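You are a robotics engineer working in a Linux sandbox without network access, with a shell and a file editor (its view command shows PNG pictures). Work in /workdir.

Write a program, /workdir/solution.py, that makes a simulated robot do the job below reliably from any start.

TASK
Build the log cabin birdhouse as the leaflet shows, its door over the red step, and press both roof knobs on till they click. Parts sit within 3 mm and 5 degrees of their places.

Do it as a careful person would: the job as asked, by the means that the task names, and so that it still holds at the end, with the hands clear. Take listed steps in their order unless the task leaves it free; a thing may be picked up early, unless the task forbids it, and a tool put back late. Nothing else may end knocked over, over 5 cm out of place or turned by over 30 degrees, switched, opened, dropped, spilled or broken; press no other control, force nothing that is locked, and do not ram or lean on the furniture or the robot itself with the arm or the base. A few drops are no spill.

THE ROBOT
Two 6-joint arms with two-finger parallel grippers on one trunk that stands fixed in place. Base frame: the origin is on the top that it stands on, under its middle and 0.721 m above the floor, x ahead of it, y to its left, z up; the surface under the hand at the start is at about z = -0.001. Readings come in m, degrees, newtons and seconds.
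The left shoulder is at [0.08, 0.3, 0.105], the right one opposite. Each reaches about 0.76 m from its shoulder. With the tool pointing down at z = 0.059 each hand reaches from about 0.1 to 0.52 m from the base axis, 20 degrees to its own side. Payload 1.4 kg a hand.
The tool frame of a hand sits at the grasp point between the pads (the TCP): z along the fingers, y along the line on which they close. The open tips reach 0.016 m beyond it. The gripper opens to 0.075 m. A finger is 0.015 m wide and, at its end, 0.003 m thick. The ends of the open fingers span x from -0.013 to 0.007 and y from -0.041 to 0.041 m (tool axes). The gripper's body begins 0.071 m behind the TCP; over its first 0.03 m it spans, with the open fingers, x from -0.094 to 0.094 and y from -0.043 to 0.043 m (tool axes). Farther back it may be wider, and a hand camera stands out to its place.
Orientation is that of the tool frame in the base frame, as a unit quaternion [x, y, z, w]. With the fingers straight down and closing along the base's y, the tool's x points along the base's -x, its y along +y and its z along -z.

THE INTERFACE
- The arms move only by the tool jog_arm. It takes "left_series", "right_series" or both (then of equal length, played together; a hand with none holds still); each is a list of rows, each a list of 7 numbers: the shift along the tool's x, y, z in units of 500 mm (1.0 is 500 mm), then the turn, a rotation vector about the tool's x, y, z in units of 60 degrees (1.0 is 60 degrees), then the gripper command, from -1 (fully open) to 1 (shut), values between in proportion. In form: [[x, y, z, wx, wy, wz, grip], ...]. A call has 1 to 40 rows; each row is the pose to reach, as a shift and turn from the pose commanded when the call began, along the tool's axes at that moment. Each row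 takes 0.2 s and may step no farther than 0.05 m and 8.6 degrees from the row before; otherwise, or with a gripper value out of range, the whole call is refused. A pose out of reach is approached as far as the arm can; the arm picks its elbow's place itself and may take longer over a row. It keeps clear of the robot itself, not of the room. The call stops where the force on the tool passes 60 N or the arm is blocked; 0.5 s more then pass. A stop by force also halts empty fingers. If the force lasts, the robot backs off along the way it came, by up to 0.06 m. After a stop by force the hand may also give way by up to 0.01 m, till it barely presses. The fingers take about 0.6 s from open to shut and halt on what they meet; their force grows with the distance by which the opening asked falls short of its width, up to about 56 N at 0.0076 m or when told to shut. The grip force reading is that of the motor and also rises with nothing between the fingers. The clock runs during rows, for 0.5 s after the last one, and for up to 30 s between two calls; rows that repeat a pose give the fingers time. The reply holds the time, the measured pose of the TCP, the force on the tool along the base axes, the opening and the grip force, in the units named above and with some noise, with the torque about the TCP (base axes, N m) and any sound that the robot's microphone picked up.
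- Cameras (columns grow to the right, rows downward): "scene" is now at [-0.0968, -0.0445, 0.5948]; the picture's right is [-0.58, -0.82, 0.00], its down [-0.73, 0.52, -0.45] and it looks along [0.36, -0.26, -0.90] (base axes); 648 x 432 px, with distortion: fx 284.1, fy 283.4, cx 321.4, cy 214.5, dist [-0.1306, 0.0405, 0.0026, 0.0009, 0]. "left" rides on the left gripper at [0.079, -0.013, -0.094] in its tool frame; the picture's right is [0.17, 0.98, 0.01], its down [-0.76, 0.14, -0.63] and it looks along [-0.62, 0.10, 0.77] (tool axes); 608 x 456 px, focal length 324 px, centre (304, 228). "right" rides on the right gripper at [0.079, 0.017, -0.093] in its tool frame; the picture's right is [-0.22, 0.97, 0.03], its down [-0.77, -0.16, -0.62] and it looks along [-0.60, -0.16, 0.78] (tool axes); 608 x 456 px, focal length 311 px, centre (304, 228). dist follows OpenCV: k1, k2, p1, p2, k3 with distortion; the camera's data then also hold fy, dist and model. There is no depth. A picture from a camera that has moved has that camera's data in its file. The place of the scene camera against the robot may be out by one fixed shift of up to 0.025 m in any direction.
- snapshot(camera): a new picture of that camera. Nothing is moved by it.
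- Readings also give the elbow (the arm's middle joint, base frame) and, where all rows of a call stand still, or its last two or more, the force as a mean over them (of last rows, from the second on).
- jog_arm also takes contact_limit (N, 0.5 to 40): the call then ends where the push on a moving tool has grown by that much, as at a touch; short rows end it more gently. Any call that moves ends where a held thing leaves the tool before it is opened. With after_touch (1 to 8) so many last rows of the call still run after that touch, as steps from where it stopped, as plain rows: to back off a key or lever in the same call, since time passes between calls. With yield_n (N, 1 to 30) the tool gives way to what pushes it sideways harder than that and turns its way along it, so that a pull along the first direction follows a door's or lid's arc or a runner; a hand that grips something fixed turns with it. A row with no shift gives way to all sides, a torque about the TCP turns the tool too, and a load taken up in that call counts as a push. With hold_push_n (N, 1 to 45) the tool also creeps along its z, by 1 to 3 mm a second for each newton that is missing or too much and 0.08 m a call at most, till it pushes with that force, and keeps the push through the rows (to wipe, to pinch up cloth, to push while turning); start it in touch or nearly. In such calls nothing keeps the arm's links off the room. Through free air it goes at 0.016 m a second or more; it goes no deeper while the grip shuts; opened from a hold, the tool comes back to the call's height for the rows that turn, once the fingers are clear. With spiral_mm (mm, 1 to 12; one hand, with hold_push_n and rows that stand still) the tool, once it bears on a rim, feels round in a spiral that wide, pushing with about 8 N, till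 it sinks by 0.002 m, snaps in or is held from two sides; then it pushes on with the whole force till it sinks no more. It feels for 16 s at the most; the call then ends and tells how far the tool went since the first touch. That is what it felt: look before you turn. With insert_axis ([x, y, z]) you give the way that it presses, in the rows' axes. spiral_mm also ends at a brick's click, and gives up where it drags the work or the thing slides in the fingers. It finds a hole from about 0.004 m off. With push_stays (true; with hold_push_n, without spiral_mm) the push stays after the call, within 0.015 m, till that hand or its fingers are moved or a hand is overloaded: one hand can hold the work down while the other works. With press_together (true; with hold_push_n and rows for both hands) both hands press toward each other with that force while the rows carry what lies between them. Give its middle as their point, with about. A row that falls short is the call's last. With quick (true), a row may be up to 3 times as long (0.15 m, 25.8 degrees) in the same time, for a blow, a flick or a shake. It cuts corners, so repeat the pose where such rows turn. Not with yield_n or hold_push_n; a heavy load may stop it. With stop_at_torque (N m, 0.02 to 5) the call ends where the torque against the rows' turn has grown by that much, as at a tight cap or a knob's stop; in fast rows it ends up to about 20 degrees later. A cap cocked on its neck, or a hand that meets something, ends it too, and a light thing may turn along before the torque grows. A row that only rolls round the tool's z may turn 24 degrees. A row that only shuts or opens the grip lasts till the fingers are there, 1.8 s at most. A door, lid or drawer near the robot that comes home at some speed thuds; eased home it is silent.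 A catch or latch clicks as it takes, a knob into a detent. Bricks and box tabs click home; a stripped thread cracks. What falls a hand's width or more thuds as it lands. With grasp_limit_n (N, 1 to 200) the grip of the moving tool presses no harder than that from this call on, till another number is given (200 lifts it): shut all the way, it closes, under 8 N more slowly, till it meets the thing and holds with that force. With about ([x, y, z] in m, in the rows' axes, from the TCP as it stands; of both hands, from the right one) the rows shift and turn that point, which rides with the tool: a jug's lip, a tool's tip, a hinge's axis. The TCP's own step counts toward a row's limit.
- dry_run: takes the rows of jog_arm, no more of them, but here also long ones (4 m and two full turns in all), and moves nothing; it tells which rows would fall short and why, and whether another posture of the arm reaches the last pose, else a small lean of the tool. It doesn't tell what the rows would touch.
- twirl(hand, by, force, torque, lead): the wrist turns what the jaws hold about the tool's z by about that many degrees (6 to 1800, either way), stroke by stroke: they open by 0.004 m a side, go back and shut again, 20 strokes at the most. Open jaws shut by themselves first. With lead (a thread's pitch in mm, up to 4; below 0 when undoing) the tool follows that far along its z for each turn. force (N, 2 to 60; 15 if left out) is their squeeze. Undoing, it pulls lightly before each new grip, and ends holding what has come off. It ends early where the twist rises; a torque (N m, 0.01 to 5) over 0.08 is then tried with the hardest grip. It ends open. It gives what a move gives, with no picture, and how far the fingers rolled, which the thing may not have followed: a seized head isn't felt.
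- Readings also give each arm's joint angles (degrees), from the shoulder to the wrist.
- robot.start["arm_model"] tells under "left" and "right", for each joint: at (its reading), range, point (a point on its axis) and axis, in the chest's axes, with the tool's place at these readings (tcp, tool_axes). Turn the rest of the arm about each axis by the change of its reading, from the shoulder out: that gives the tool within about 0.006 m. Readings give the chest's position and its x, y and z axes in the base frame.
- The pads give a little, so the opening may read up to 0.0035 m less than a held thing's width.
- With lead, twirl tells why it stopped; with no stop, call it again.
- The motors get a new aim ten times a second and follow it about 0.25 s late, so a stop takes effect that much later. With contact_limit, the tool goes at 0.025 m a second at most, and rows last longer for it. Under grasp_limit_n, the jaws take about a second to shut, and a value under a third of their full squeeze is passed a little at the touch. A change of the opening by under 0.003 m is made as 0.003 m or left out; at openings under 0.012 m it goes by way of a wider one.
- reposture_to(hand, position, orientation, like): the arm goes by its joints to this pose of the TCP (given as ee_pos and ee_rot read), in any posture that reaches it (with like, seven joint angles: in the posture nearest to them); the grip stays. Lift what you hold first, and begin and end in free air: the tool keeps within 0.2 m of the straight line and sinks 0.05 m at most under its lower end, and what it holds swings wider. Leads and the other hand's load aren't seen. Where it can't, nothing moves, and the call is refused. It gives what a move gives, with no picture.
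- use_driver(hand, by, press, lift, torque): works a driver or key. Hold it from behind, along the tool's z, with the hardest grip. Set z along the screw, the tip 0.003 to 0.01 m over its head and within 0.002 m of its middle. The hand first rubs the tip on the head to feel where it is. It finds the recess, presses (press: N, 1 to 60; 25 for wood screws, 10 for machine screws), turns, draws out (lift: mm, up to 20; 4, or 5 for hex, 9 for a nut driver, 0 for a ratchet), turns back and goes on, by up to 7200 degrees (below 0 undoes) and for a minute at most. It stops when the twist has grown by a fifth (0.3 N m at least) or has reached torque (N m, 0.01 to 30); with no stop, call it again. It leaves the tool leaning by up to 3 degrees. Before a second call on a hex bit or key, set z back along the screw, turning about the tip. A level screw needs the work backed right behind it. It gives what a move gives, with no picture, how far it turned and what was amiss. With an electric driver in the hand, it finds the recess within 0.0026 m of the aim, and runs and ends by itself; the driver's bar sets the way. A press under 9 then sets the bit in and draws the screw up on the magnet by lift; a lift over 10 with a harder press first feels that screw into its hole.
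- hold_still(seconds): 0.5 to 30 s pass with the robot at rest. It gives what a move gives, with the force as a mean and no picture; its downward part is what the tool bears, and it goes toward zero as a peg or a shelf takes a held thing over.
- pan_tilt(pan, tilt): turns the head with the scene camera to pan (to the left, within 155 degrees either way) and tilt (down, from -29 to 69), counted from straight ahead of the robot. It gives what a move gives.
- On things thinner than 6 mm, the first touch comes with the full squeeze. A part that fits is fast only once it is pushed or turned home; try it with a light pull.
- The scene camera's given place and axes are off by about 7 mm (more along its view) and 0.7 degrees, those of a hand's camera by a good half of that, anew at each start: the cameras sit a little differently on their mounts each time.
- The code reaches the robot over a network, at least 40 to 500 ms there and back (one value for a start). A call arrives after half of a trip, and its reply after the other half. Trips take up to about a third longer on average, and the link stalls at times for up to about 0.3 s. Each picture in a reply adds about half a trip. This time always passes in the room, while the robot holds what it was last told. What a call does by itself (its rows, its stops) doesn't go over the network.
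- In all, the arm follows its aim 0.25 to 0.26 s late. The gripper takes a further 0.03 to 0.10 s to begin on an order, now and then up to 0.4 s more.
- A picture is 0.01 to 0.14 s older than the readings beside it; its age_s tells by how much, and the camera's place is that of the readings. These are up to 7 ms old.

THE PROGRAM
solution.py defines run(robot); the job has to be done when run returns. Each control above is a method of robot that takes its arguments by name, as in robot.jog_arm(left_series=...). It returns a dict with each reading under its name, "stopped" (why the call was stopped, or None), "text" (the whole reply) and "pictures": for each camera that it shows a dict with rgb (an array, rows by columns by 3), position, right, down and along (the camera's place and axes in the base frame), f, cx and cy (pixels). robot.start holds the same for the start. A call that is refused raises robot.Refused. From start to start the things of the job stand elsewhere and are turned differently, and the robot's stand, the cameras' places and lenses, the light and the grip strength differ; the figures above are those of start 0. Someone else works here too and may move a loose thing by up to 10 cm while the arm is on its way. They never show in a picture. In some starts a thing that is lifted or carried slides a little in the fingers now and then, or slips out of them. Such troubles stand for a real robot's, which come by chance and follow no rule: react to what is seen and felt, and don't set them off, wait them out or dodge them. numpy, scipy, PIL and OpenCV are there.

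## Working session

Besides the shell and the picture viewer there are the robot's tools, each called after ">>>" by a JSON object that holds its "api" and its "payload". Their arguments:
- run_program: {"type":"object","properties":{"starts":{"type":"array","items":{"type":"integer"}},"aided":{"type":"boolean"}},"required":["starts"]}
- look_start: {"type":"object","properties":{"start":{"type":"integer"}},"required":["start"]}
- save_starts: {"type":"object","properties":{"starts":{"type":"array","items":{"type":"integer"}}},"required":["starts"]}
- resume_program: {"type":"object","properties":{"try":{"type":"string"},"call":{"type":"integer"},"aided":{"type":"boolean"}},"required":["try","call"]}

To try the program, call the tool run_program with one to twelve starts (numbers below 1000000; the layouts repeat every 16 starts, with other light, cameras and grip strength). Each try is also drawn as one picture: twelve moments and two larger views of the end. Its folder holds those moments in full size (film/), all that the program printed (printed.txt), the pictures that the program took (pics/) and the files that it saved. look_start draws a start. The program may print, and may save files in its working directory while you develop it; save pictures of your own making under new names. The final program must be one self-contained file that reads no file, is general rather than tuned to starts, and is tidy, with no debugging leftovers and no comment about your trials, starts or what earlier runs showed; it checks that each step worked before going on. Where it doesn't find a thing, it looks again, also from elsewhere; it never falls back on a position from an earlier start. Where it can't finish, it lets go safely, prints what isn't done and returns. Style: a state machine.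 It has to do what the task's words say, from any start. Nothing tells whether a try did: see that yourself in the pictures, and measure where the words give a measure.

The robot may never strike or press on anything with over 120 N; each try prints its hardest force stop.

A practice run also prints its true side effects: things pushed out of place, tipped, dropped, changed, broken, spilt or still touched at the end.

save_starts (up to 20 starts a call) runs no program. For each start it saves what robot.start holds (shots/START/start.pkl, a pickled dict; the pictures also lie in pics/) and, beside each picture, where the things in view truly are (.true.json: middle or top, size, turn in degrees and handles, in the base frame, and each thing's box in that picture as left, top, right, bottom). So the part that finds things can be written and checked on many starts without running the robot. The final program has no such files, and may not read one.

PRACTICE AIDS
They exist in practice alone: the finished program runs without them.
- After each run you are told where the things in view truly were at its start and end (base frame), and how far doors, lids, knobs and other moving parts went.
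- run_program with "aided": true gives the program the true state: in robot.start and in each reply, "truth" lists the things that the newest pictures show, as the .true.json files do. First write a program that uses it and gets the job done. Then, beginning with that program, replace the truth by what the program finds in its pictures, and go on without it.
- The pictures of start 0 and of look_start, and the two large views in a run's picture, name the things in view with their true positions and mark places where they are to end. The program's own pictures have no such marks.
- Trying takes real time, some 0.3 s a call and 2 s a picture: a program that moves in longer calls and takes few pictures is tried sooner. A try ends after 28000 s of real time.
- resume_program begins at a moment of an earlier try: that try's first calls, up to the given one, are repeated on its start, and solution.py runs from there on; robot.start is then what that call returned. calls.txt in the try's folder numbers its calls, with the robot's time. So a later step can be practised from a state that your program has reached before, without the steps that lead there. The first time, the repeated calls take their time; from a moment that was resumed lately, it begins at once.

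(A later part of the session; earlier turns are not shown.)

```bash
cd /workdir && wc -l m/*.py && cat m/h_plans.py
```

```text
   142 m/a_math.py
   274 m/b_shapes.py
   235 m/c_vision.py
   216 m/d_map.py
    72 m/d_plan.py
   359 m/e_arm.py
   103 m/f_find.py
   278 m/g_bench.py
   222 m/h_plans.py
   608 m/i_task.py
   139 m/z_dev.py
  2648 total


# --------------------------------------------------------------------------------- planning

FINGER_END = FINGER.hulls[0].points
FINGERTIP = np.array([0.004, 0, 0.0158])
CLEARANCE = 0.013
MOST_TILT = 7.5
PITCHES = (0, 3.5, -3.5, 7, -7, 14, -14, 21, -21, 28, -28)


def grasp_pose(kind, offset, pitch, tilt=0):
    """The tool in the frame of a part: offset along it toward the camera, pitched, and tilted about it."""
    tool = turn(X, 180) @ turn(Y, pitch)
    middle = transform(tool, np.array([-0.002, 0, 0.009]))
    level = kind.tips + 0.00022 * abs(tilt) - transform(tool, FINGER_END)[:, 2].min()
    return turn(X, tilt) @ shift(offset - middle[0], 0, level) @ tool


def grasps(kind, arm, tilts=(0,)):
    """Grasps with their costs; upright ones that let the camera see the near seat are best."""
    options = []
    for (rank, offset), pitch, tilt in itertools.product(enumerate(kind.offsets), PITCHES, tilts):
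        grasp = grasp_pose(kind, offset, pitch, tilt)
        corner = transform(inverse(grasp @ arm.camera.local()), kind.seats[-1] * [1, 1, 0] + [0.012, 0, 0.008])
        unseen = kind is not KNOB and corner[1] / corner[2] < -arm.half_view
        options.append(((abs(pitch) + abs(tilt)) / 10 + rank / 3 + unseen, grasp))
    return options


def pressing_pose(arm, knob):
    """The shut fingers on a knob, leant so that the wrist has room to give way under the push."""
    x, y, _ = arm.outward(knob.position())
    top = shift(*knob.position()) @ shift(z=KNOB.height) @ turn(Z, np.degrees(np.arctan2(y, x))) @ TOOL_DOWN
    choices = []
    for pitch in range(6, 33, 2):
        pose = top @ turn(Y, -pitch) @ shift(*-FINGERTIP)
        q, above = arm.angles_for(pose), arm.angles_for(shift(z=0.008) @ pose, 2)
        if q is not None and above is not None:
            choices.append((max(arm.bearing(q, FINGERTIP, 45)[3], 85) + (pitch / 14) ** 3, pitch, pose))
    if not choices:
        raise Setback("a knob is out of reach")
    return min(choices)[2]


def yaws(kind):
    """The turns of a part that make no difference."""
    return range(0, 360, kind.period or 15)


def tool_over(arm, kind, place, grasp, height, margin=0):
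    """The tool that holds a part so high over its place; where the wrist can't bend that far, a tall part may tilt."""
    tool = shift(z=height) @ place @ grasp
    if kind not in TALL:
        return tool
    pivot = transform(place, kind.seats.mean(0)) - [0, 0, np.clip(kind.travel - height, 0, 0.022) / 2]
    leant = arm.leaning(tool, pivot, MOST_TILT - margin + 300 * max(height, 0), place[:3, 0], max(margin, 1.2))
    return tool if leant is None else leant


def awkwardness(arm, low, high, relief, opening, margin=2.5):
    """The cost of coming down from one tool pose to another; None if the arm can't."""
    angles = [arm.angles_for(pose, margin) for pose in (low, high)]
    if any(q is None for q in angles) or not all(arm.fits(pose, relief, opening) for pose in (low, high)):
        return None
    room = min(arm.pole_room(q, opening) for q in angles)
    if room < 0.002 or not arm.links_fit(angles[0], relief):
        return None
    _, _, elbow, _, _, roll = angles[0]
    cramped = max(0, 0.012 - room) / 0.006 + (relief.gap(transform(low, arm.hand(opening)[1]), 0.018) < 0.01)
    return cramped + abs(roll) / 200 + (max(0, 46 - elbow) / 9) ** 2 + max(0, elbow - 125) / 15


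def ways_down(arm, kind, place, grasp, relief, margin=2.5):
    """Costs and turns with which an arm can set a part down at a place."""
    ways = []
    for yaw in yaws(kind):
        low, high = (tool_over(arm, kind, place @ turn(Z, yaw), grasp, z, margin) for z in (0, kind.travel + 0.008))
        cost = awkwardness(arm, low, high, relief, kind.width + 0.01, margin)
        if cost is not None:
            ways.append((cost + lean(inverse(place @ turn(Z, yaw) @ grasp) @ high) / 5, yaw))
    return ways


class Plan:
    """Which arm takes which part with what grasp, and the spot that it goes to, if not to the house."""

    def __init__(self, cost, arm, part, yaw, grasp, spot=None):
        self.cost, self.arm, self.part, self.yaw, self.grasp, self.spot = cost, arm, part, yaw, grasp, spot
        kind = part.kind
        self.width, self.opening, self.attitude, self.touchable = kind.width, kind.width + CLEARANCE, np.eye(4), [part]
        self.depth = 0.026 if kind is GABLE else kind.height - kind.rest - kind.tips + 0.003

    def pick_pose(self, back=0):
        """The tool at the part, or so far back on its way there."""
        return shift(z=back) @ self.part.pose() @ turn(Z, self.yaw) @ self.grasp

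    def misgivings(self):
        """The cost of being like plans that have failed."""
        return sum(2 * np.exp(-norm(to_twist(inverse(failed) @ self.pick_pose()) / spread(20, 30)) ** 2) + 0.5
                   for side, failed in self.part.failures if side == self.arm.side)


class Rescue(Plan):
    """A plan for a part that lies askew or hemmed in: it is set down in another attitude."""

    def __init__(self, cost, arm, part, yaw, grasp, width, touchable):
        super().__init__(cost, arm, part, yaw, grasp)
        self.width, self.opening, self.touchable = width, width + (0.008 if part.kind in LOGS else CLEARANCE), touchable

    def pick_pose(self, back=0):
        return super().pick_pose() @ shift(z=-back)


def ways_up(arm, part, options, relief):
    """Plans to pick a part with one of these costs and grasps."""
    plans = []
    for (cost, grasp), yaw in itertools.product(options, yaws(part.kind)):
        plan = Plan(cost, arm, part, yaw, grasp)
        extra = awkwardness(arm, plan.pick_pose(), plan.pick_pose(0.03), relief, plan.opening)
        if extra is not None:
            plan.cost += extra + plan.misgivings()
            plans.append(plan)
    return plans


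def fitting_grasps(arm, kind, place, relief):
    """The costs and grasps with which an arm can set a part down at a place, if need be near its limits."""
    for margin in (2.5, 1.2):
        ways = [(cost, grasp, ways_down(arm, kind, place, grasp, relief, margin)) for cost, grasp in grasps(kind, arm)]
        options = [(cost + min(down)[0], grasp) for cost, grasp, down in ways if down]
        if options:
            break
    return options


def cheapest(plans):
    return min(plans, key=lambda plan: plan.cost, default=None)


def best_plan(bench, parts, target, spots):
    """The easiest way to get one of the parts to the target, if need be by way of a free spot."""
    kind, right, relief = parts[0].kind, bench.right, bench.relief()
    options = fitting_grasps(right, kind, target, relief)
    reliefs = {part: bench.relief(part) for part in parts}
    plans = [plan for part in parts for plan in ways_up(right, part, options, reliefs[part])]
    if plans and cheapest(plans).cost < 4:
        return cheapest(plans)
    tilts = (0, 14, -14) if kind in LOGS else (0,)
    picks = [plan for arm in bench.arms for part in parts
             for plan in ways_up(arm, part, grasps(kind, arm, tilts), reliefs[part])]
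    picks.sort(key=lambda plan: plan.cost)
    for place in free_places(kind, spots, relief):
        onward = cheapest(ways_up(right, Thing(Belief(), kind, place, np.zeros(6)), options, relief))
        for pick in picks if onward else ():
            down = ways_down(pick.arm, kind, place, pick.grasp, relief)
            if down:
                cost = (pick.cost + min(down)[0] + onward.cost) / 2 + 3
                plans.append(Plan(cost, pick.arm, pick.part, pick.yaw, pick.grasp, place))
                break
    return cheapest(plans)


def pinches(kind, arm):
    """Costs, grasps and widths: the usual ones, and ones with the fingertips from many sides."""
    tip, options = turn(X, 180) @ shift(z=-0.0113), [(cost, grasp, kind.width) for cost, grasp in grasps(kind, arm)]
    if kind in LOGS:
        end = kind.shape.points[:, 0].max() - 0.008
        return [(abs(x) / 0.04 + abs(pitch) / 15, shift(x) @ turn(X, tilt) @ turn(Y, pitch) @ tip, kind.width)
                for x in (0, 0.022, -0.022, end, -end) for tilt in range(-108, 109, 9) for pitch in (0, 20, -20)]
    if kind is not ROOF:
        height, width = (0.077, 2 * PEG_RADIUS * MM) if kind is GABLE else (0.008, kind.width)
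        options += [(2, shift(z=height) @ turn(X, tilt) @ turn(Z, 90) @ tip, width) for tilt in range(-100, 101, 5)]
    return options


def slant(tool):
    """The cost of the tool's lean; a lean of the line on which the fingers close counts most."""
    return (lean(tool @ turn(X, 180)) / 40) ** 2 + ((lean(tool @ turn(X, 90)) - 90) / 18) ** 2


def rescue_picks(bench, part):
    """The ways to get hold of a part, best first; the fingers may nudge small parts aside."""
    touchable = [part] + bench.loose(*LOGS, KNOB)
    ground = np.clip(part.cloud(0.003)[:, 2].min(), 0, TRAY_FLOOR) - 0.002
    firm, whole = bench.relief(*touchable, ground=ground), bench.relief(part, ground=ground)
    picks = []
    for arm in bench.arms:
        for (cost, grasp, width), yaw in itertools.product(pinches(part.kind, arm), yaws(part.kind)):
            plan = Rescue(cost + (arm is bench.left), arm, part, yaw, grasp, width, touchable)
            low = plan.pick_pose()
            high = arm.nearest(plan.pick_pose(0.03)) if slant(low) < 8 and arm.angles_for(low) is not None else None
            extra = None if high is None else awkwardness(arm, low, high, firm, plan.opening)
            if extra is not None:
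                tips = transform(low, arm.hand(plan.opening)[0])
                plan.cost += extra + slant(low) + 2 * plan.misgivings() + 60 * np.mean(whole.under(tips) > tips[:, 2])
                picks.append(plan)
    return sorted(picks, key=lambda plan: plan.cost)


def rescue_plan(bench, part, spots):
    """The easiest way to get a part onto a free spot, as nearly upright as can be."""
    kind, relief = part.kind, bench.relief(part, ground=TRAY_FLOOR - 0.002)
    places = free_places(kind, spots, relief)
    rolls = {GABLE: (0, 90), KNOB: (0, 12, 22, 90), ROOF: (0,)}.get(kind, (0, 9, 54, 90))
    attitudes = {sign * roll: shift(z=-kind.rest) @ kind.attitude(sign * roll) for roll in rolls for sign in (1, -1)}
    choices = [(pick.cost + abs(roll) / 6 + slant(attitude @ pick.grasp), pick, attitude)
               for pick in rescue_picks(bench, part) for roll, attitude in attitudes.items() if slant(attitude @ pick.grasp) < 4]
    for cost, pick, attitude in sorted(choices, key=lambda choice: choice[0])[:300]:
        ways = [(extra, index) for index, place in enumerate(places)
                for extra, _ in ways_down(pick.arm, kind, place, attitude @ pick.grasp, relief, 4)]
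        if ways:
            pick.cost, pick.spot, pick.attitude = cost, places[min(ways)[1]], attitude
            return pick
    return None


def free_places(kind, spots, relief):
    """The poses of a part on those of the spots that have room for it."""
    places, cloud = [spot @ shift(z=kind.rest) for spot in spots], kind.shape.cloud(0.005)
    return [place for place in places if relief.gap(transform(place, cloud), 0.004) > -0.004
            and relief.gap(transform(place, cloud), 0.014) > -0.025]
```

```bash
cd /workdir && cat m/i_task.py
```

```text
# ---------------------------------------------------------------------------- state machine

SEATED = spread([0.6, 0.6, 0.25], [1.0, 0.2, 0.4])
RELEASED = spread([1.5, 1.5, 2], [3, 1.5, 1])
GRIPPED = spread([1.2, 0.4, 1.2], [1.5, 1.0, 0.5])
EAVES_DIP = 2.6 * MM
MOST_NUDGE = np.array([1.1, 0.55, 0]) * MM
MOST_SETBACKS, MOST_STEPS = 10, 70


class Builder:
    """Each state is a method that does one step, checks it and returns the next state."""

    def __init__(self, robot):
        self.robot, self.bench = robot, Bench(robot)
        self.slots, self.spots, self.plan, self.yaw = leaflet_steps(), [], None, 0
        self.working, self.urgent, self.faults = set(self.bench.arms), list(TALL), []
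        self.steps = self.setbacks = self.setbacks_in_hand = self.vain_presses = 0
        self.dropped, self.nudge = False, np.zeros(3)

    def run(self):
        state = self.overlook
        state = dev_resume(self, state)  #dev
        while state:
            dbg('==', state.__name__, self.slot.name if self.slot else '', 't=%.0f' % max(a.reply['t'] for a in self.bench.arms), 'call', CALLS[0])  #dev
            try:
                state = state()
            except (Setback, self.robot.Refused) as setback:
                print(f"{state.__name__}: {setback}")
                dbg('!! SETBACK', setback)  #dev
                self.setbacks += 1
                state = self.recover
            self.steps += 1
            if state and (self.setbacks > MOST_SETBACKS or self.steps > MOST_STEPS):
                state = self.finish
            state = dev_hook(self, state)  #dev

    # The house

    @property
    def slot(self):
        """The next empty slot."""
        return next((slot for slot in self.slots if slot.part is None), None)

    def target(self):
        """Where the next part belongs, given where the parts below it are."""
        slot = self.slot
        points = np.array([transform(support.part.local() @ inverse(support.nominal), point) if support else point
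                           for support, point in zip(slot.supports, transform(slot.nominal, slot.kind.seats))])
        along = points[-1] - points[0]
        rotation = turn(Z, np.degrees(np.arctan2(along[1], along[0])))
        return self.bench.house.pose() @ shift(*points.mean(0)) @ rotation @ shift(*-slot.kind.seats.mean(0))

    def measure_seat(self, view):
        """Measures the house and the parts that carry the next one, unless the roof shades them."""
        fit = self.bench.measure_house(view)
        for support in filter(None, self.slot.supports) if self.slot.kind is not ROOF else ():
            view.measure(support.part, PEG if self.slot.kind is KNOB else None)
        return fit

    # Getting about

    def use(self, arm):
        """Gets the other arm out of the way."""
        for other in self.working - {arm}:
            self.park(other)
        self.working = {arm}

    def park(self, arm):
        if not any(self.station(arm, azimuth, 0.25, 0.22) for azimuth in (-55, -80, -30)):
            raise Setback("an arm can't get out of the way")

    def station(self, arm, azimuth, radius, height):
        """Goes to a place over the table; False if it can't."""
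        return arm.reach([arm.leaning(arm.polar(azimuth, radius, height) @ TOOL_DOWN, margin=3)], self.bench.relief())

    def viewpoint(self, arm, point, aside=0, distance=0.25, azimuth=None):
        """Looks at a point from that azimuth, or from so far aside of the arm's own, as nearly as can be."""
        self.use(arm)
        arm.clear_view()
        if azimuth is None:
            x, y, _ = -arm.outward(point)
            azimuth = np.degrees(np.arctan2(y, x)) + aside
        aim = transform(arm.camera.local(), np.array([0, -0.28, 0.96]))
        aims = [arm.camera.local()[:3, 3] + (aim - arm.camera.local()[:3, 3]) * (distance + more) for more in (0, 0.05)]
        poses = (arm.leaning(shift(*point) @ turn(Z, azimuth + off) @ turn(X, 180) @ shift(*-aim), point, margin=3)
                 for off in (0, 20, -20, 40, -40, 70, -70, 100, -100, 140, -140) for aim in aims)
        return self.bench.look(arm) if arm.reach(poses, self.bench.relief()) else None

    def standing_off(self, arm, pose):
        """Looks from near a pose over the work, set back so that the camera sees all of it."""
        poses = (arm.nearest(shift(z=extra) @ pose @ shift(back)) for extra in (0, 0.015, 0.035, 0.06) for back in (0.02, 0))
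        if not arm.reach(poses, self.bench.relief()):
            raise Setback("there is no clear way")
        return self.bench.look(arm)

    def examine(self, view, sure=0.5):
        if view:
            self.bench.register(view)
            self.bench.discover(view, sure)

    def sweep(self, arm, azimuths, radius, kinds):
        """Looks outward over the table from these stations, for as long as a thing of those kinds is missing."""
        bench = self.bench
        for azimuth in azimuths:
            if bench.missing(kinds):
                self.use(arm)
                arm.clear_view()
                if self.station(arm, azimuth, radius, 0.19) or self.station(arm, azimuth, radius, 0.24):
                    self.examine(bench.look(arm))

    def comb(self, arm, azimuths, radius, aside, kinds):
        """Looks sideways instead, which shows what lies near the shoulder or behind other things."""
        for azimuth in azimuths:
            if self.bench.missing(kinds):
                self.examine(self.viewpoint(arm, arm.polar(azimuth, radius, 0)[:3, 3], aside, 0.27))

    def follow_hints(self, kinds, most=8):
        for _ in range(most):
            point = self.bench.next_hint(kinds)
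            if point is None:
                return
            dbg('   hint', point * 1000)  #dev
            left = point[1] > 0 and norm(point[:2] - SHOULDER["right"][:2]) > 0.5 - 0.2 * (point[0] < 0.12)
            arm = self.bench.left if left else self.bench.right
            if left:
                self.calibrate_left()
            self.examine(self.viewpoint(arm, point), 0.44)

    def calibrate_left(self):
        """Before its first work, the left arm learns its errors from what the right one has found."""
        arm = self.bench.left
        if not arm.calibrated:
            self.use(arm)
            for azimuth in (50, 75, 25):
                if self.station(arm, azimuth, 0.25, 0.19):
                    self.examine(self.bench.look(arm))
            arm.calibrated = True

    # States that look round

    def overlook(self):
        """The scene camera's first look, with the right arm to one side and then to the other."""
        bench = self.bench
        for arm in bench.arms:
            fingers = Body(bench.belief, arm, np.eye(4), spread(0.2, 0.1))
            view = View(self.robot.start["pictures"][arm.side], arm.camera, [])
            view.measure(fingers, hand_shape(arm.opening, FINGER), [], spread(0.4, 0.8), 0.012)
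            arm.set_fingers(0.002)
        self.use(bench.right)
        for azimuth, pan, tilt in ((50, -72, 69), (-70, -12, 66)):
            self.station(bench.right, azimuth, 0.25, 0.19)
            view = bench.overview(pan, tilt)
            if azimuth > 0:
                bench.find_leaflet(view)
            self.examine(view)
        return self.calibrate

    def calibrate(self):
        """Looks at the floor from three sides, which tells the right arm's errors."""
        bench, seen = self.bench, 0
        for aside, distance in ((0, 0.27), (70, 0.24), (-70, 0.24), (35, 0.27), (-35, 0.27)):
            if bench.house is None:
                self.follow_hints([FLOOR], 3)
                self.sweep(bench.right, (-25, 0, 25, -50, 50), 0.18, [FLOOR])
            if bench.house is None:
                raise Setback("the floor can't be found")
            view = self.viewpoint(bench.right, bench.house.position(), aside, distance)
            if view and bench.measure_house(view):
                seen += 1
            elif view:
                bench.forget(bench.house)
                bench.discover(view)
            if seen == 3:
                return self.survey
        raise Setback("the floor can't be measured")

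    def survey(self):
        bench = self.bench
        self.sweep(bench.right, (-22, -48, -74, -100), 0.23, [ROOF, LONG_LOG])
        self.follow_hints([ROOF, LONG_LOG])
        self.sweep(bench.right, (5, 32, 58), 0.23, PARTS)
        self.follow_hints(PARTS)
        return self.choose

    def search(self):
        """Looks everywhere for a tall or fallen part that might be in the way, or for the part that is needed next."""
        bench, kinds = self.bench, self.bench.missing(self.urgent) or [self.slot.kind]
        self.follow_hints(kinds)
        for azimuth, pan, tilt in ((-70, -12, 66), (50, -72, 69)):
            if bench.missing(kinds) and kinds[0] not in LOGS:
                self.use(bench.right)
                self.station(bench.right, azimuth, 0.25, 0.24)
                self.examine(bench.overview(pan, tilt))
                self.follow_hints(kinds)
        rounds = ((bench.right, range(70, -120, -24)), (bench.left, range(95, -10, -24)))
        for (radius, aside), (arm, azimuths) in itertools.product(((0.2, 75), (0.3, -75)), rounds):
            if arm is bench.left and bench.missing(kinds):
                self.calibrate_left()
            self.sweep(arm, azimuths, radius, kinds)
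            self.follow_hints(kinds)
            self.comb(arm, azimuths[::-1], radius, aside, kinds)
            self.follow_hints(kinds)
        if bench.missing(kinds):
            bench.upset.update(kinds)
            self.setbacks += 3
            raise Setback(f"a {kinds[0].name} can't be found")
        return self.choose

    def find_fallen(self):
        """Looks from several sides for how a part has come to lie."""
        bench, arm, part = self.bench, self.plan.arm, self.plan.part
        point, count = part.position() * [1, 1, 0] + [0, 0, 0.02], len(bench.things)
        bench.forget(part)
        bench.upset.add(part.kind)
        self.urgent.append(part.kind)
        for aside in (0, 70, -70, 35, -35, 110, -110):
            if len(bench.things) < count and bench.missing([part.kind]):
                self.examine(self.viewpoint(arm, point, aside, 0.27))
        return self.choose

    def find_house(self):
        """Looks from farther off for a house that isn't where it was."""
        bench = self.bench
        for aside in (0, 60, -60):
            bench.house.loosen(spread([30, 30, 0], [0, 0, 7]))
            view = self.viewpoint(bench.right, bench.house.position(), aside, 0.3)
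            if view and bench.measure_house(view):
                return self.carry if bench.right.held else self.choose
        raise Setback("the house can't be found")

    def find_door(self):
        """Looks at the gables' faces till it is plain which one has the door."""
        for side, gable in itertools.product((90, -90), self.bench.loose(GABLE)):
            if self.door_gable() is None:
                point = gable.position() + [0, 0, 0.03]
                x, y, _ = -self.bench.right.outward(point)
                azimuths = sorted((heading(gable.pose()) + side, heading(gable.pose()) - side),
                                  key=lambda azimuth: -side * (x * np.cos(np.radians(azimuth)) + y * np.sin(np.radians(azimuth))))
                self.examine(self.viewpoint(self.bench.right, point, distance=0.22, azimuth=azimuths[0]))
        if self.door_gable() is None:
            raise Setback("the door can't be made out")
        return self.choose

    def door_gable(self):
        gables = self.bench.loose(GABLE)
        marks = [np.median(gable.door_marks) if gable.door_marks else 0.5 for gable in gables]
        return gables[np.argmax(marks)] if max(marks, default=0) > 0.6 and np.ptp(marks + [0.5]) > 0.15 else None

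    # States that build

    def choose(self):
        bench, slot = self.bench, self.slot
        if bench.right.clicks < sum(part.kind is KNOB for part in bench.mounted):
            return self.press
        if slot is None:
            return self.inspect
        if not bench.loose(slot.kind) or bench.missing(self.urgent):
            return self.search
        strays = bench.strays()
        plan = self.rescue(strays)
        if plan is None:
            if slot.door and self.door_gable() is None:
                return self.find_door
            parts = [part for part in ([self.door_gable()] if slot.door else bench.loose(slot.kind)) if part not in strays]
            plan = (best_plan(bench, parts, self.target(), self.spots) if parts else None) or self.rescue(parts)
        self.plan = plan
        if plan is None:
            for part in bench.loose(slot.kind):
                bench.forget(part)
            self.setbacks += 1
            raise Setback(f"no {slot.kind.name} can be reached")
        dbg('   plan', plan.arm.side, name_of(plan.part), round(plan.cost, 2), plan.yaw, plan.grasp[:3, 3] * 1000, round(180 - lean(plan.grasp)), type(plan).__name__, 'tool', round(180 - lean(plan.pick_pose())), 'att', round(lean(plan.attitude)), plan.spot is not None and plan.spot[:3, 3] * 1000)  #dev
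        if plan.arm is bench.left and not plan.arm.calibrated:
            self.calibrate_left()
            return self.choose
        return self.approach

    def rescue(self, parts):
        """A plan to get the first of the parts that can be got at onto a free spot."""
        return next(filter(None, (rescue_plan(self.bench, part, self.spots) for part in parts)), None)

    def approach(self):
        """Goes over the part and makes sure of it and of its neighbours; if it has moved, the plan is made anew."""
        bench, arm, part = self.bench, self.plan.arm, self.plan.part
        self.use(arm)
        arm.set_fingers(self.plan.opening)
        view, expected = self.standing_off(arm, self.plan.pick_pose(part.kind.standoff)), part.position()
        if not bench.confirm(view, part):
            self.follow_hints([part.kind], 1)
            return self.choose
        bench.register(view, part)
        dbg('   moved', (part.position() - expected) * 1000)  #dev
        return self.grasp if norm((part.position() - expected)[:2]) < 0.006 else self.choose

    def grasp(self):
        plan, arm, part = self.plan, self.plan.arm, self.plan.part
        kind, goal, relief = part.kind, plan.pick_pose(), self.bench.relief(*plan.touchable)
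        if not (arm.fits(goal, relief, arm.opening - 0.003, 0) and arm.permits(arm.line(goal))
                and arm.reach([arm.nearest(plan.pick_pose(plan.depth + 0.009))], relief, 0.012)):
            raise Setback(f"there is no room to take the {kind.name} that way")
        arm.move(plan.pick_pose(plan.depth))
        arm.settle(plan.pick_pose(plan.depth), 0.0015)
        arm.move(goal, 0.008)
        arm.settle(goal, 0.0007 if kind is KNOB else 0.001, tries=3)
        dbg('   at pick', to_twist(inverse(goal) @ arm.pose()) * U)  #dev
        slack = to_twist(inverse(arm.pose()) @ goal) * [1, 0, 1, 0, 1, 0]
< truncated lines 310-313 >
...ingers missed the {kind.name}")
        if not part.fallen:
            self.spots.append(part.pose() @ shift(z=-kind.rest))
        part.attach(arm, from_twist(slack) @ inverse(plan.grasp), GRIPPED)
        arm.held, arm.held_width = part, plan.width
        self.setbacks_in_hand, self.nudge = 0, np.zeros(3)
        arm.rise(0.03)
        return self.carry

    def place(self):
        """Where the part in hand is to go."""
        return (self.target() if self.plan.spot is None else self.plan.spot) @ turn(Z, self.yaw)

    def hold(self):
        """The tool in the frame of that place, once the part is there."""
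        return self.plan.attitude @ inverse(self.plan.part.local())

    def tool_over(self, height):
        return tool_over(self.plan.arm, self.plan.part.kind, self.place() @ shift(*self.nudge), self.hold(), height)

    def hang(self):
        """How far over its seat a roof that has to be tilted meets the gables; it slides the rest of the way."""
        upright = inverse(self.place() @ self.hold())
        heights = (z for z in np.arange(10) * 0.002 if EAVES_DIP * lean(upright @ self.tool_over(z)) < z + 0.002)
        return next(heights, 0.02) if self.plan.part.kind is ROOF else 0

    def measure_held(self, view):
        """Measures the part in hand, which may have slid between the pads."""
        part = self.plan.part
        for slide in (spread([1.5, 0, 1.5], [0, 1.5, 0]), spread([6, 0.3, 4], [3, 9, 1])):
            part.loosen(slide, inverse(part.local()) @ shift(z=0.009))
            if view.measure(part):
                return
        if self.plan.spot is None:
            raise Setback(f"the {part.kind.name} has shifted in the hand")

    def carry(self):
        bench, arm, part = self.bench, self.plan.arm, self.plan.part
        self.yaw = 0
        ways = ways_down(arm, part.kind, self.place(), self.hold(), bench.relief(), 1)
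        if not ways:
            raise Setback(f"the {part.kind.name} can't be set down as it is held")
        self.yaw = min(ways)[1]
        pose = shift(z=max(0.04, part.kind.travel + 0.03)) @ self.tool_over(0)
        view = self.standing_off(arm, self.toward_middle() @ pose if self.plan.spot is None else pose)
        self.measure_held(view)
        if self.plan.spot is not None:
            bench.register(view)
            return self.set_down
        if not self.measure_seat(view) and part.kind is not ROOF:
            return self.find_house
        return self.seat

    def toward_middle(self):
        """The shift from the slot toward the house's middle that brings all of the house into view."""
        inward = (self.bench.house.position() - self.target()[:3, 3]) * [1, 1, 0]
        return shift(*inward * (0 if self.slot.kind is KNOB else 0.6))

    def set_down(self):
        """Lays the part on a free spot."""
        arm, part = self.plan.arm, self.plan.part
        arm.move(self.tool_over(0.012))
        arm.settle(self.tool_over(0.012), 0.001, tries=3)
        arm.move(self.tool_over(-0.002), 0.004, free=False)
        part.attach(WORLD, self.place(), spread([2, 2, 1], [0.5, 0.5, 1.5]))
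        part.failures = []
        arm.let_go()
        arm.rise(part.kind.standoff)
        if isinstance(self.plan, Rescue) or self.setbacks_in_hand:
            return self.find_fallen
        self.bench.register(self.bench.look(arm))
        return self.choose

    def misfit(self):
        """Where the seats of the part in hand are against their places, in the slot's axes."""
        seats = self.slot.kind.seats
        return transform(inverse(self.place()) @ self.plan.part.pose(), seats) - seats

    def line_up(self):
        """Brings the part to just over its seat, by the hand camera."""
        arm, part = self.plan.arm, self.plan.part
        travel = part.kind.travel
        arm.move(self.tool_over(travel + 0.007))
        view = self.bench.look(arm)
        dbg('   before look', self.misfit().ravel() * 1000)  #dev
        self.measure_held(view)
        self.measure_seat(view)
        dbg('   after look', self.misfit().ravel() * 1000)  #dev
        hover = self.tool_over(travel + 0.003)
        arm.move(hover)
        arm.settle(hover, 0.0004, transform(part.local(), part.kind.seats))
        dbg('   hover', self.misfit().ravel() * 1000, arm.force)  #dev

    def seen_height(self):
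        """How far over its seat the camera shows the part in hand to be."""
        arm, part = self.plan.arm, self.plan.part
        arm.belief.loosen(arm.drift, spread(1.5, 0.5))
        part.loosen(spread([0.3, 0.1, 0.5], [0.5, 0.7, 0.2]))
        self.bench.jostle()
        view = self.bench.look(arm)
        view.measure(part)
        self.measure_seat(view)
        dbg('   SEEN', self.misfit().ravel() * 1000)  #dev
        return self.misfit()[:, 2].max()

    def lower(self, hang):
        """Goes down till the part is lightly pressed on, or till it is held up."""
        for height in ramp(self.plan.part.kind.travel, hang - 0.003, 0.0095):
            self.plan.arm.move(self.tool_over(height), 0.003, free=False)
            dbg('   pressed', round(height * 1000), self.misfit().ravel() * 1000, self.plan.arm.force)  #dev
            if self.misfit()[:, 2].mean() > height + 0.005:
                return

    def seat(self):
        """Lowers the part into its seat; if it catches on one side, the next try aims a little toward the other."""
        arm, kind = self.plan.arm, self.plan.part.kind
        arm.move(arm.leaning(self.tool_over(kind.travel + 0.016)))
        for attempt in range(3):
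            attempt = dev_attempt(self, attempt)  #dev
            self.line_up()
            hang = self.hang()
            self.lower(hang)
            if self.seen_height() < 0.0025 + 0.0008 * attempt + hang + kind.proud:
                return self.release
            self.nudge = np.clip(0.5 * self.nudge - 0.75 * self.misfit().mean(0), -MOST_NUDGE, MOST_NUDGE)
            arm.move(arm.leaning(self.tool_over(kind.travel + 0.012)))
            arm.belief.reset(arm.drift, arm.DRIFT_SIGMAS)
        raise Setback(f"the {kind.name} doesn't go in")

    def release(self):
        """Draws the wall plumb by the seated part and lets go."""
        bench, arm, part, slot = self.bench, self.plan.arm, self.plan.part, self.slot
        self.nudge = np.zeros(3)
        seated = flattened(arm.pose() @ inverse(self.tool_over(self.hang())) @ self.place())
        plumb = flattened(bench.house.pose() @ slot.nominal @ turn(Z, self.yaw))
        tool = shift(z=0.0007) @ plumb @ inverse(seated) @ arm.pose()
        seats = transform(part.local(), part.kind.seats)
        dbg('   plumb', (transform(tool, seats) - transform(arm.pose(), seats)).ravel() * 1000)  #dev
        arm.move(tool, free=False)
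        arm.settle(tool, 0.0006, seats, 3)
        arm.let_go()
        arm.belief.reset(arm.drift, arm.DRIFT_SIGMAS)
        bench.jostle()
        part.attach(bench.house, slot.nominal, RELEASED)
        arm.rise(part.kind.standoff - 0.01, tool)
        return self.check

    def check(self):
        """Looks whether the part has stayed in its seat, from other sides too if it seems not to have."""
        bench, arm, part, slot = self.bench, self.plan.arm, self.plan.part, self.slot
        above = self.toward_middle() @ shift(z=part.kind.standoff) @ self.place() @ self.plan.grasp
        for aside in (0, 50, -50):
            part.attach(bench.house, slot.nominal, RELEASED)
            view = self.viewpoint(arm, part.position(), aside, 0.22) if aside else self.standing_off(arm, above)
            if view and self.shows_seated(view):
                break
        else:
            raise Setback(f"the {part.kind.name} isn't seated")
        if part.kind is ROOF:
            self.follow_roof()
        part.attach(bench.house, flattened(inverse(bench.house.pose()) @ self.target()) @ shift(z=slot.nominal[2, 3]), SEATED)
        view.measure(part)
        slot.part, self.setbacks, self.steps = part, 0, 0
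        dbg('   WALL', [((s.part.local() - s.nominal)[:2, 3] * 1000).round(1).tolist() for s in self.slots if s.part][-3:])  #dev
        dev_truth(self)  #dev
        return self.choose

    def shows_seated(self, view):
        part, seats = self.plan.part, self.slot.kind.seats
        self.measure_seat(view)
        if not view.measure(part):
            return False
        error = transform(inverse(self.target()) @ part.pose(), seats) - seats
        dbg('   PLACED', error.ravel() * 1000, 'vs nominal', to_twist(inverse(self.slot.nominal) @ part.local()) * U)  #dev
        return (np.abs(error) < 0.0033 + part.kind.proud + np.array([0.001, 0.0025, 0]) * (part.kind is ROOF)).all()

    def follow_roof(self):
        """The gables, now out of sight, have gone along with the roof as it was drawn plumb."""
        drawn = (self.plan.part.local() - inverse(self.bench.house.pose()) @ self.target())[0, 3]
        for support in self.slot.supports:
            support.part.nominal = shift(0.7 * drawn) @ support.part.nominal
            support.part.loosen(spread([0.3 + 0.3 * abs(drawn) / MM, 0.3, 0.3], [0.7, 0, 0]))

    def press(self):
        """Pushes a knob home with the tips of the shut fingers, harder step by step, till it clicks.

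        That is the knob set on last; if it stays silent twice, the other one may be the loose one.
        """
        bench, arm = self.bench, self.bench.right
        knobs = [slot.part for slot in self.slots if slot.part and slot.kind is KNOB]
        knob = knobs[(-1 - self.vain_presses // 2) % len(knobs)]
        self.use(arm)
        arm.set_fingers(0)
        view = self.standing_off(arm, shift(z=0.02) @ pressing_pose(arm, knob))
        knob.loosen(spread(0.6, 0))
        house_seen = bench.measure_house(view)
        if not view.measure(knob) and (self.vain_presses or not house_seen):
            raise Setback("a knob can't be seen on its peg")
        self.vain_presses += 1
        pose = pressing_pose(arm, knob)
        arm.move(shift(z=0.008) @ pose)
        arm.move(shift(z=0.004) @ pose)
        arm.settle(shift(z=0.004) @ pose, 0.0006, FINGERTIP[None])
        arm.move(shift(z=-0.001) @ pose, 0.003, free=False)
        touch, clicks = arm.pose(), arm.clicks
        dbg('   touch', (transform(touch, FINGERTIP) - transform(pose, FINGERTIP)) * 1000, arm.force, 'lean', 180 - lean(pose), 'lead', arm.lead)  #dev
        for force in (6, 14, 22, 28, 33, 38, 43, 47, 51, 54, 57):
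            arm.push(touch, FINGERTIP, force)
            dbg('   pushed', force, (transform(arm.pose(), FINGERTIP) - transform(touch, FINGERTIP)) * 1000, arm.force, 'q', arm.q)  #dev
            if arm.clicks > clicks:
                break
        self.bench.look(arm)  #dev
        for less in ramp(force, 0, 14):
            arm.push(touch, FINGERTIP, less)
            dbg('   eased', round(less), (transform(arm.pose(), FINGERTIP) - transform(touch, FINGERTIP)) * 1000, arm.force)  #dev
        arm.rise(0.02, touch)
        bench.jostle()
        if arm.clicks <= clicks:
            raise Setback("a knob didn't click")
        self.setbacks = self.steps = self.vain_presses = 0
        return self.choose

    def inspect(self):
        """Measures the roof and the knobs from several sides; they show whether the walls under them stand true."""
        bench, tops = self.bench, [slot for slot in self.slots if slot.kind in (ROOF, KNOB)]
        for aside in (0, 65, -65):
            view = self.viewpoint(bench.right, bench.house.position() + [0, 0, 0.07], aside, 0.27)
            if view and bench.measure_house(view):
                for slot in tops:
                    if view.outline(slot.part).share > 0.2:
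                        view.measure(slot.part)
            dbg('   WALL', [((s.part.local() - s.nominal)[:3, 3] * 1000).round(1).tolist() for s in self.slots if s.part][-7:])  #dev
            dev_truth(self)  #dev
        errors = {slot.name: to_twist(inverse(slot.nominal) @ slot.part.local()) for slot in tops}
        dbg('   ERRORS', np.array([[norm(e[:3]) * 1000, np.degrees(norm(e[3:5]))] for e in errors.values()]).T.ravel())  #dev
        self.faults = [f"setting {name} true" for name, error in errors.items()
                       if norm(error[:3]) > 0.003 or np.degrees(norm(error[3:5])) > 5]
        return self.finish

    # States for when things go wrong, and the last one

    def recover(self):
        """Backs the hand off and finds out where the part has got to."""
        bench = self.bench
        for arm in self.working:
            if arm.held and not arm.grips(arm.held_width):
                arm.held.attach(WORLD, arm.held.pose(), RELEASED)
                arm.held, self.dropped = None, True
            if arm.held is None and arm.grip == 1 and arm.opening > 0.003:
                arm.set_fingers(arm.opening + 0.01)
            arm.rise(0.03)
        if self.plan is None or self.plan.part not in bench.things:
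            return self.choose if bench.house else self.calibrate
        arm, part = self.plan.arm, self.plan.part
        if self.dropped:
            self.dropped = False
            return self.find_fallen
        if arm.held:
            self.setbacks_in_hand += 1
            return self.carry if self.setbacks_in_hand < 2 else self.put_back
        if part.parent is WORLD:
            part.failures.append((arm.side, self.plan.pick_pose()))
        elif not any(slot.part is part for slot in self.slots):
            part.attach(WORLD, part.pose(), spread(3, 4))
            part.fallen = True
            bench.upset.add(part.kind)
            self.urgent.append(part.kind)
        return self.choose

    def put_back(self):
        """Finds a free spot for the part in hand, so that it can be taken anew."""
        arm, part, relief = self.plan.arm, self.plan.part, self.bench.relief()
        for grasp in (inverse(part.local()), self.plan.grasp):
            for place in free_places(part.kind, self.spots[::-1], relief):
                if ways_down(arm, part.kind, place, self.plan.attitude @ grasp, relief):
                    part.attach(arm, inverse(grasp), GRIPPED)
                    self.plan.spot = place
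                    return self.carry
        raise Setback(f"there is nowhere to put the {part.kind.name}")

    def finish(self):
        """Lays down what is still in hand, gets the hands clear and tells what isn't done."""
        for arm in self.working:
            try:
                if arm.held:
                    arm.lay_down(self.bench.relief())
                self.park(arm)
            except (Setback, self.robot.Refused) as setback:
                print(f"finish: {setback}")
        left = [slot.name for slot in self.slots if slot.part is None] + self.faults
        left += ["pressing the knobs home"] * (self.bench.right.clicks < KNOB.count)
        print("Not done: " + ", ".join(left) if left else "The birdhouse is built and both knobs have clicked.")


def run(robot):
    Builder(robot).run()
```

```bash
cd /workdir && cat m/b_shapes.py | sed -n 120,274p; sed -n 305,316p m/i_task.py
```

```text
                    points += [a + np.outer(u[inside], b - a) + np.outer(v[inside], c - a),
                               np.linspace(b, c, max(n, m))]
            points = np.vstack(points)
            self.clouds[spacing] = points[np.unique((points / spacing).round(), axis=0, return_index=True)[1]]
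        return self.clouds[spacing]


LOG_RADIUS, LOG_SIDE, LOG_TOP = 10.7, 9.85, 9.7
NOTCH_LEVEL, NOTCH_HALF = 4.9, 10.5
GABLE_FACES = (-9.9, 9.9)
PEG_RADIUS, PEG_TIP_RADIUS, PEG_SHOULDER, PEG_TOP = 3.1, 1.8, 93, 96


def rectangle(left, right, low, high):
    return [(left, low), (right, low), (right, high), (left, high)]


def log_shape(half_length, notch, bottom=-LOG_TOP):
    """Origin in the middle, x along the log; the notches face up and down."""
    shape = Shape()
    full = np.clip(circle(LOG_RADIUS), [-LOG_SIDE, bottom], [LOG_SIDE, LOG_TOP])
    thin = np.clip(full, [-LOG_SIDE, -NOTCH_LEVEL], [LOG_SIDE, NOTCH_LEVEL])
    width = np.sqrt(LOG_RADIUS ** 2 - NOTCH_LEVEL ** 2)
    cuts = [-half_length, -notch - NOTCH_HALF, -notch + NOTCH_HALF, notch - NOTCH_HALF, notch + NOTCH_HALF, half_length]
    for i in range(5):
        shape.rod(thin if i % 2 else full, X, cuts[i], cuts[i + 1])
    for x in (-half_length, half_length):
        shape.edge(closed(placed(full, X, x)), 2)
    for up in (1, -1) if bottom < -NOTCH_LEVEL else (1,):
        arch = np.vstack([(width, NOTCH_LEVEL), full[full[:, 1] > NOTCH_LEVEL], (-width, NOTCH_LEVEL)]) * [1, up]
        for x in cuts[1:5]:
            shape.edge(placed(arch, X, x), 2)
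            shape.edge(placed(arch[[0, -1]], X, x), 2)
        for start, y in itertools.product((1, 3), (-width, width)):
            shape.edge([(cuts[start], y, up * NOTCH_LEVEL), (cuts[start + 1], y, up * NOTCH_LEVEL)], 3.5)
    return shape


def floor_shape():
    """Origin on the table under the middle of the plate, which bears two half logs; the red step lies toward -y."""
    shape = Shape()
    plate, step = rectangle(-94.6, 94.6, -79.6, 79.6), rectangle(-39.6, 39.6, -111.5, -79.6)
    shape.prism(plate, Z, 2.8, 15.2, 4.5)
    shape.prism(step, Z, 2.8, 10.8, 4.5)
    for x in (-58, 58):
        shape.include(log_shape(71.8, 45, bottom=-0.3), shift(x * MM, 0, 15.5 * MM) @ turn(Z, 90))
    return shape


def gable_shape(end=84.9, eaves=13.7, top=63):
    """Origin in the middle of the underside, x along the gable."""
    shape = Shape()
    wall = [(end, eaves), (9, top), (-9, top), (-end, eaves)]
    feet = [(-end, -68.5), (-47.5, 47.5), (68.5, end)]
    shape.solid(np.vstack([placed(wall + [(-end, NOTCH_LEVEL), (end, NOTCH_LEVEL)], Y, y) for y in GABLE_FACES]))
    for left, right in feet:
        shape.block((left, GABLE_FACES[0], 0), (right, GABLE_FACES[1], NOTCH_LEVEL + 1))
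    underside = [corner for a, b in feet for corner in ((a, NOTCH_LEVEL), (a, 0), (b, 0), (b, NOTCH_LEVEL))][1:-1]
    faces = [placed(wall + underside, Y, y) for y in GABLE_FACES]
    for pair in zip(*faces):
        shape.edge(pair, 2.5)
    for face in faces:
        for pair in zip(face, closed(face)[1:]):
            shape.edge(pair, 3.5)
    shape.rod(circle(PEG_RADIUS), Z, top, PEG_SHOULDER, 2)
    shape.rod(circle((PEG_RADIUS + PEG_TIP_RADIUS) / 2), Z, PEG_SHOULDER, PEG_TOP, 3)
    return shape


def door_shape(radius=14, height=31):
    """The rim of the door on both faces of a gable."""
    shape = Shape()
    for y in GABLE_FACES:
        shape.edge(closed(placed(circle(radius) + [0, height], Y, y)), 3)
    return shape


def roof_shape(ridge=9.1, hole=4.15):
    """Origin in the middle of the ridge's top, x along the ridge."""
    shape = Shape()
    shape.prism(rectangle(-ridge, ridge, -22, 0), X, -74, 74, 2.5)
    slope = np.array([(ridge, -14.9), (99, -72.6), (97.4, -79), (ridge, -21.2)])
    for side in (-1, 1):
        shape.prism(slope * [side, 1], X, -74.5, 74.5, 6)
        shape.edge(closed(placed(circle(hole) + [side * 45, 0], Z, 0)), 1.2)
    return shape


def knob_shape(radius=8.95, waist=11.9, top=20):
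    """Origin in the middle of the underside, where the hole is."""
    shape = Shape()
    shape.rod(circle(radius), Z, 0, waist, 1.5)
    shape.dome(radius, waist, top)
    shape.edge(closed(placed(circle(radius), Z, 0)), 1.6)
    shape.edge(closed(placed(circle(np.sqrt(radius ** 2 - (top - waist) ** 2)), Z, top)), 2)
    return shape


FINGER_SECTIONS = [(15.8, -5.2, 5.1, 2.5), (9.6, -12, 7.1, 2.5), (-13.4, -28.4, 7, 6.5), (-43.4, -47.8, 10.3, 15.7)]


def finger_shape(sections=FINGER_SECTIONS):
    """One finger in the tool's axes, with its pad on y = 0; sections are z, x from, x to, thickness."""
    shape = Shape()
    rims = [np.array([(back, 0, z), (front, 0, z), (front, thick, z), (back, 0.6 * thick, z)])
            for z, back, front, thick in sections]
    shape.edge(rims[0][:3], 2)
    for near, far in zip(rims, rims[1:]):
        shape.solid(np.vstack([near, far]))
        for pair in zip(near[:3], far[:3]):
            shape.edge(pair, 2)
    shape.solid([(x, y, z) for z, back in ((-43, -48), (-60, -90), (-71, -90))
                 for x in (back, 10) for y in (0, 17 if z > -50 else 26)])
    return shape


def hand_shape(opening, finger):
    """Both fingers at that opening (m) and the gripper's body."""
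    shape = Shape()
    for side in (-1, 1):
        shape.include(finger, shift(y=side * opening / 2) @ np.diag([1, side, 1, 1]))
    shape.block((-90, -45, -85), (6, 45, -66))
    shape.block((-78, -34, -200), (-10, 34, -85))
    return shape


def peg_shape():
    """The end of a gable's peg that stands out of the ridge, in the gable's frame."""
    shape = Shape()
    shape.rod(circle(PEG_RADIUS), Z, 85, PEG_SHOULDER, 0.8)
    shape.rod(circle((PEG_RADIUS + PEG_TIP_RADIUS) / 2), Z, PEG_SHOULDER, PEG_TOP, 1.5)
    shape.edge(closed(placed(circle(PEG_TIP_RADIUS), Z, PEG_TOP)), 1.5)
    return shape


def leaflet_shape():
    """Origin under the middle of the lower edge, which runs along y; the sheet leans toward -x."""
    shape = Shape()
    corners = np.array([(0, 210, 2), (0, -210, 2), (-150, -210, 267), (-150, 210, 267)])
    shape.solid(np.vstack([corners, corners - [3, 0, 1]]))
    shape.edge(closed(corners), 8)
    return shape


def camera_shape(place):
    """A hand camera at its place (m) and its bracket, in the tool's axes."""
    shape = Shape()
    shape.block(place / MM - 17, place / MM + 17)
    shape.block((-10, -20, -125), (65, 20, -95))
    return shape


FINGER = finger_shape()
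WIDE_FINGER = finger_shape([(z + 2 * (z > 10), back - 2, front + 2, thick + 3)
                            for z, back, front, thick in FINGER_SECTIONS])
        arm.settle(plan.pick_pose(plan.depth), 0.0015)
        arm.move(goal, 0.008)
        arm.settle(goal, 0.0007 if kind is KNOB else 0.001, tries=3)
        dbg('   at pick', to_twist(inverse(goal) @ arm.pose()) * U)  #dev
        slack = to_twist(inverse(arm.pose()) @ goal) * [1, 0, 1, 0, 1, 0]
        arm.set_fingers(0)
        dbg('   width', arm.opening)  #dev
        if not arm.grips(plan.width):
            raise Setback(f"the fingers missed the {kind.name}")
        if not part.fallen:
            self.spots.append(part.pose() @ shift(z=-kind.rest))
        part.attach(arm, from_twist(slack) @ inverse(plan.grasp), GRIPPED)
```

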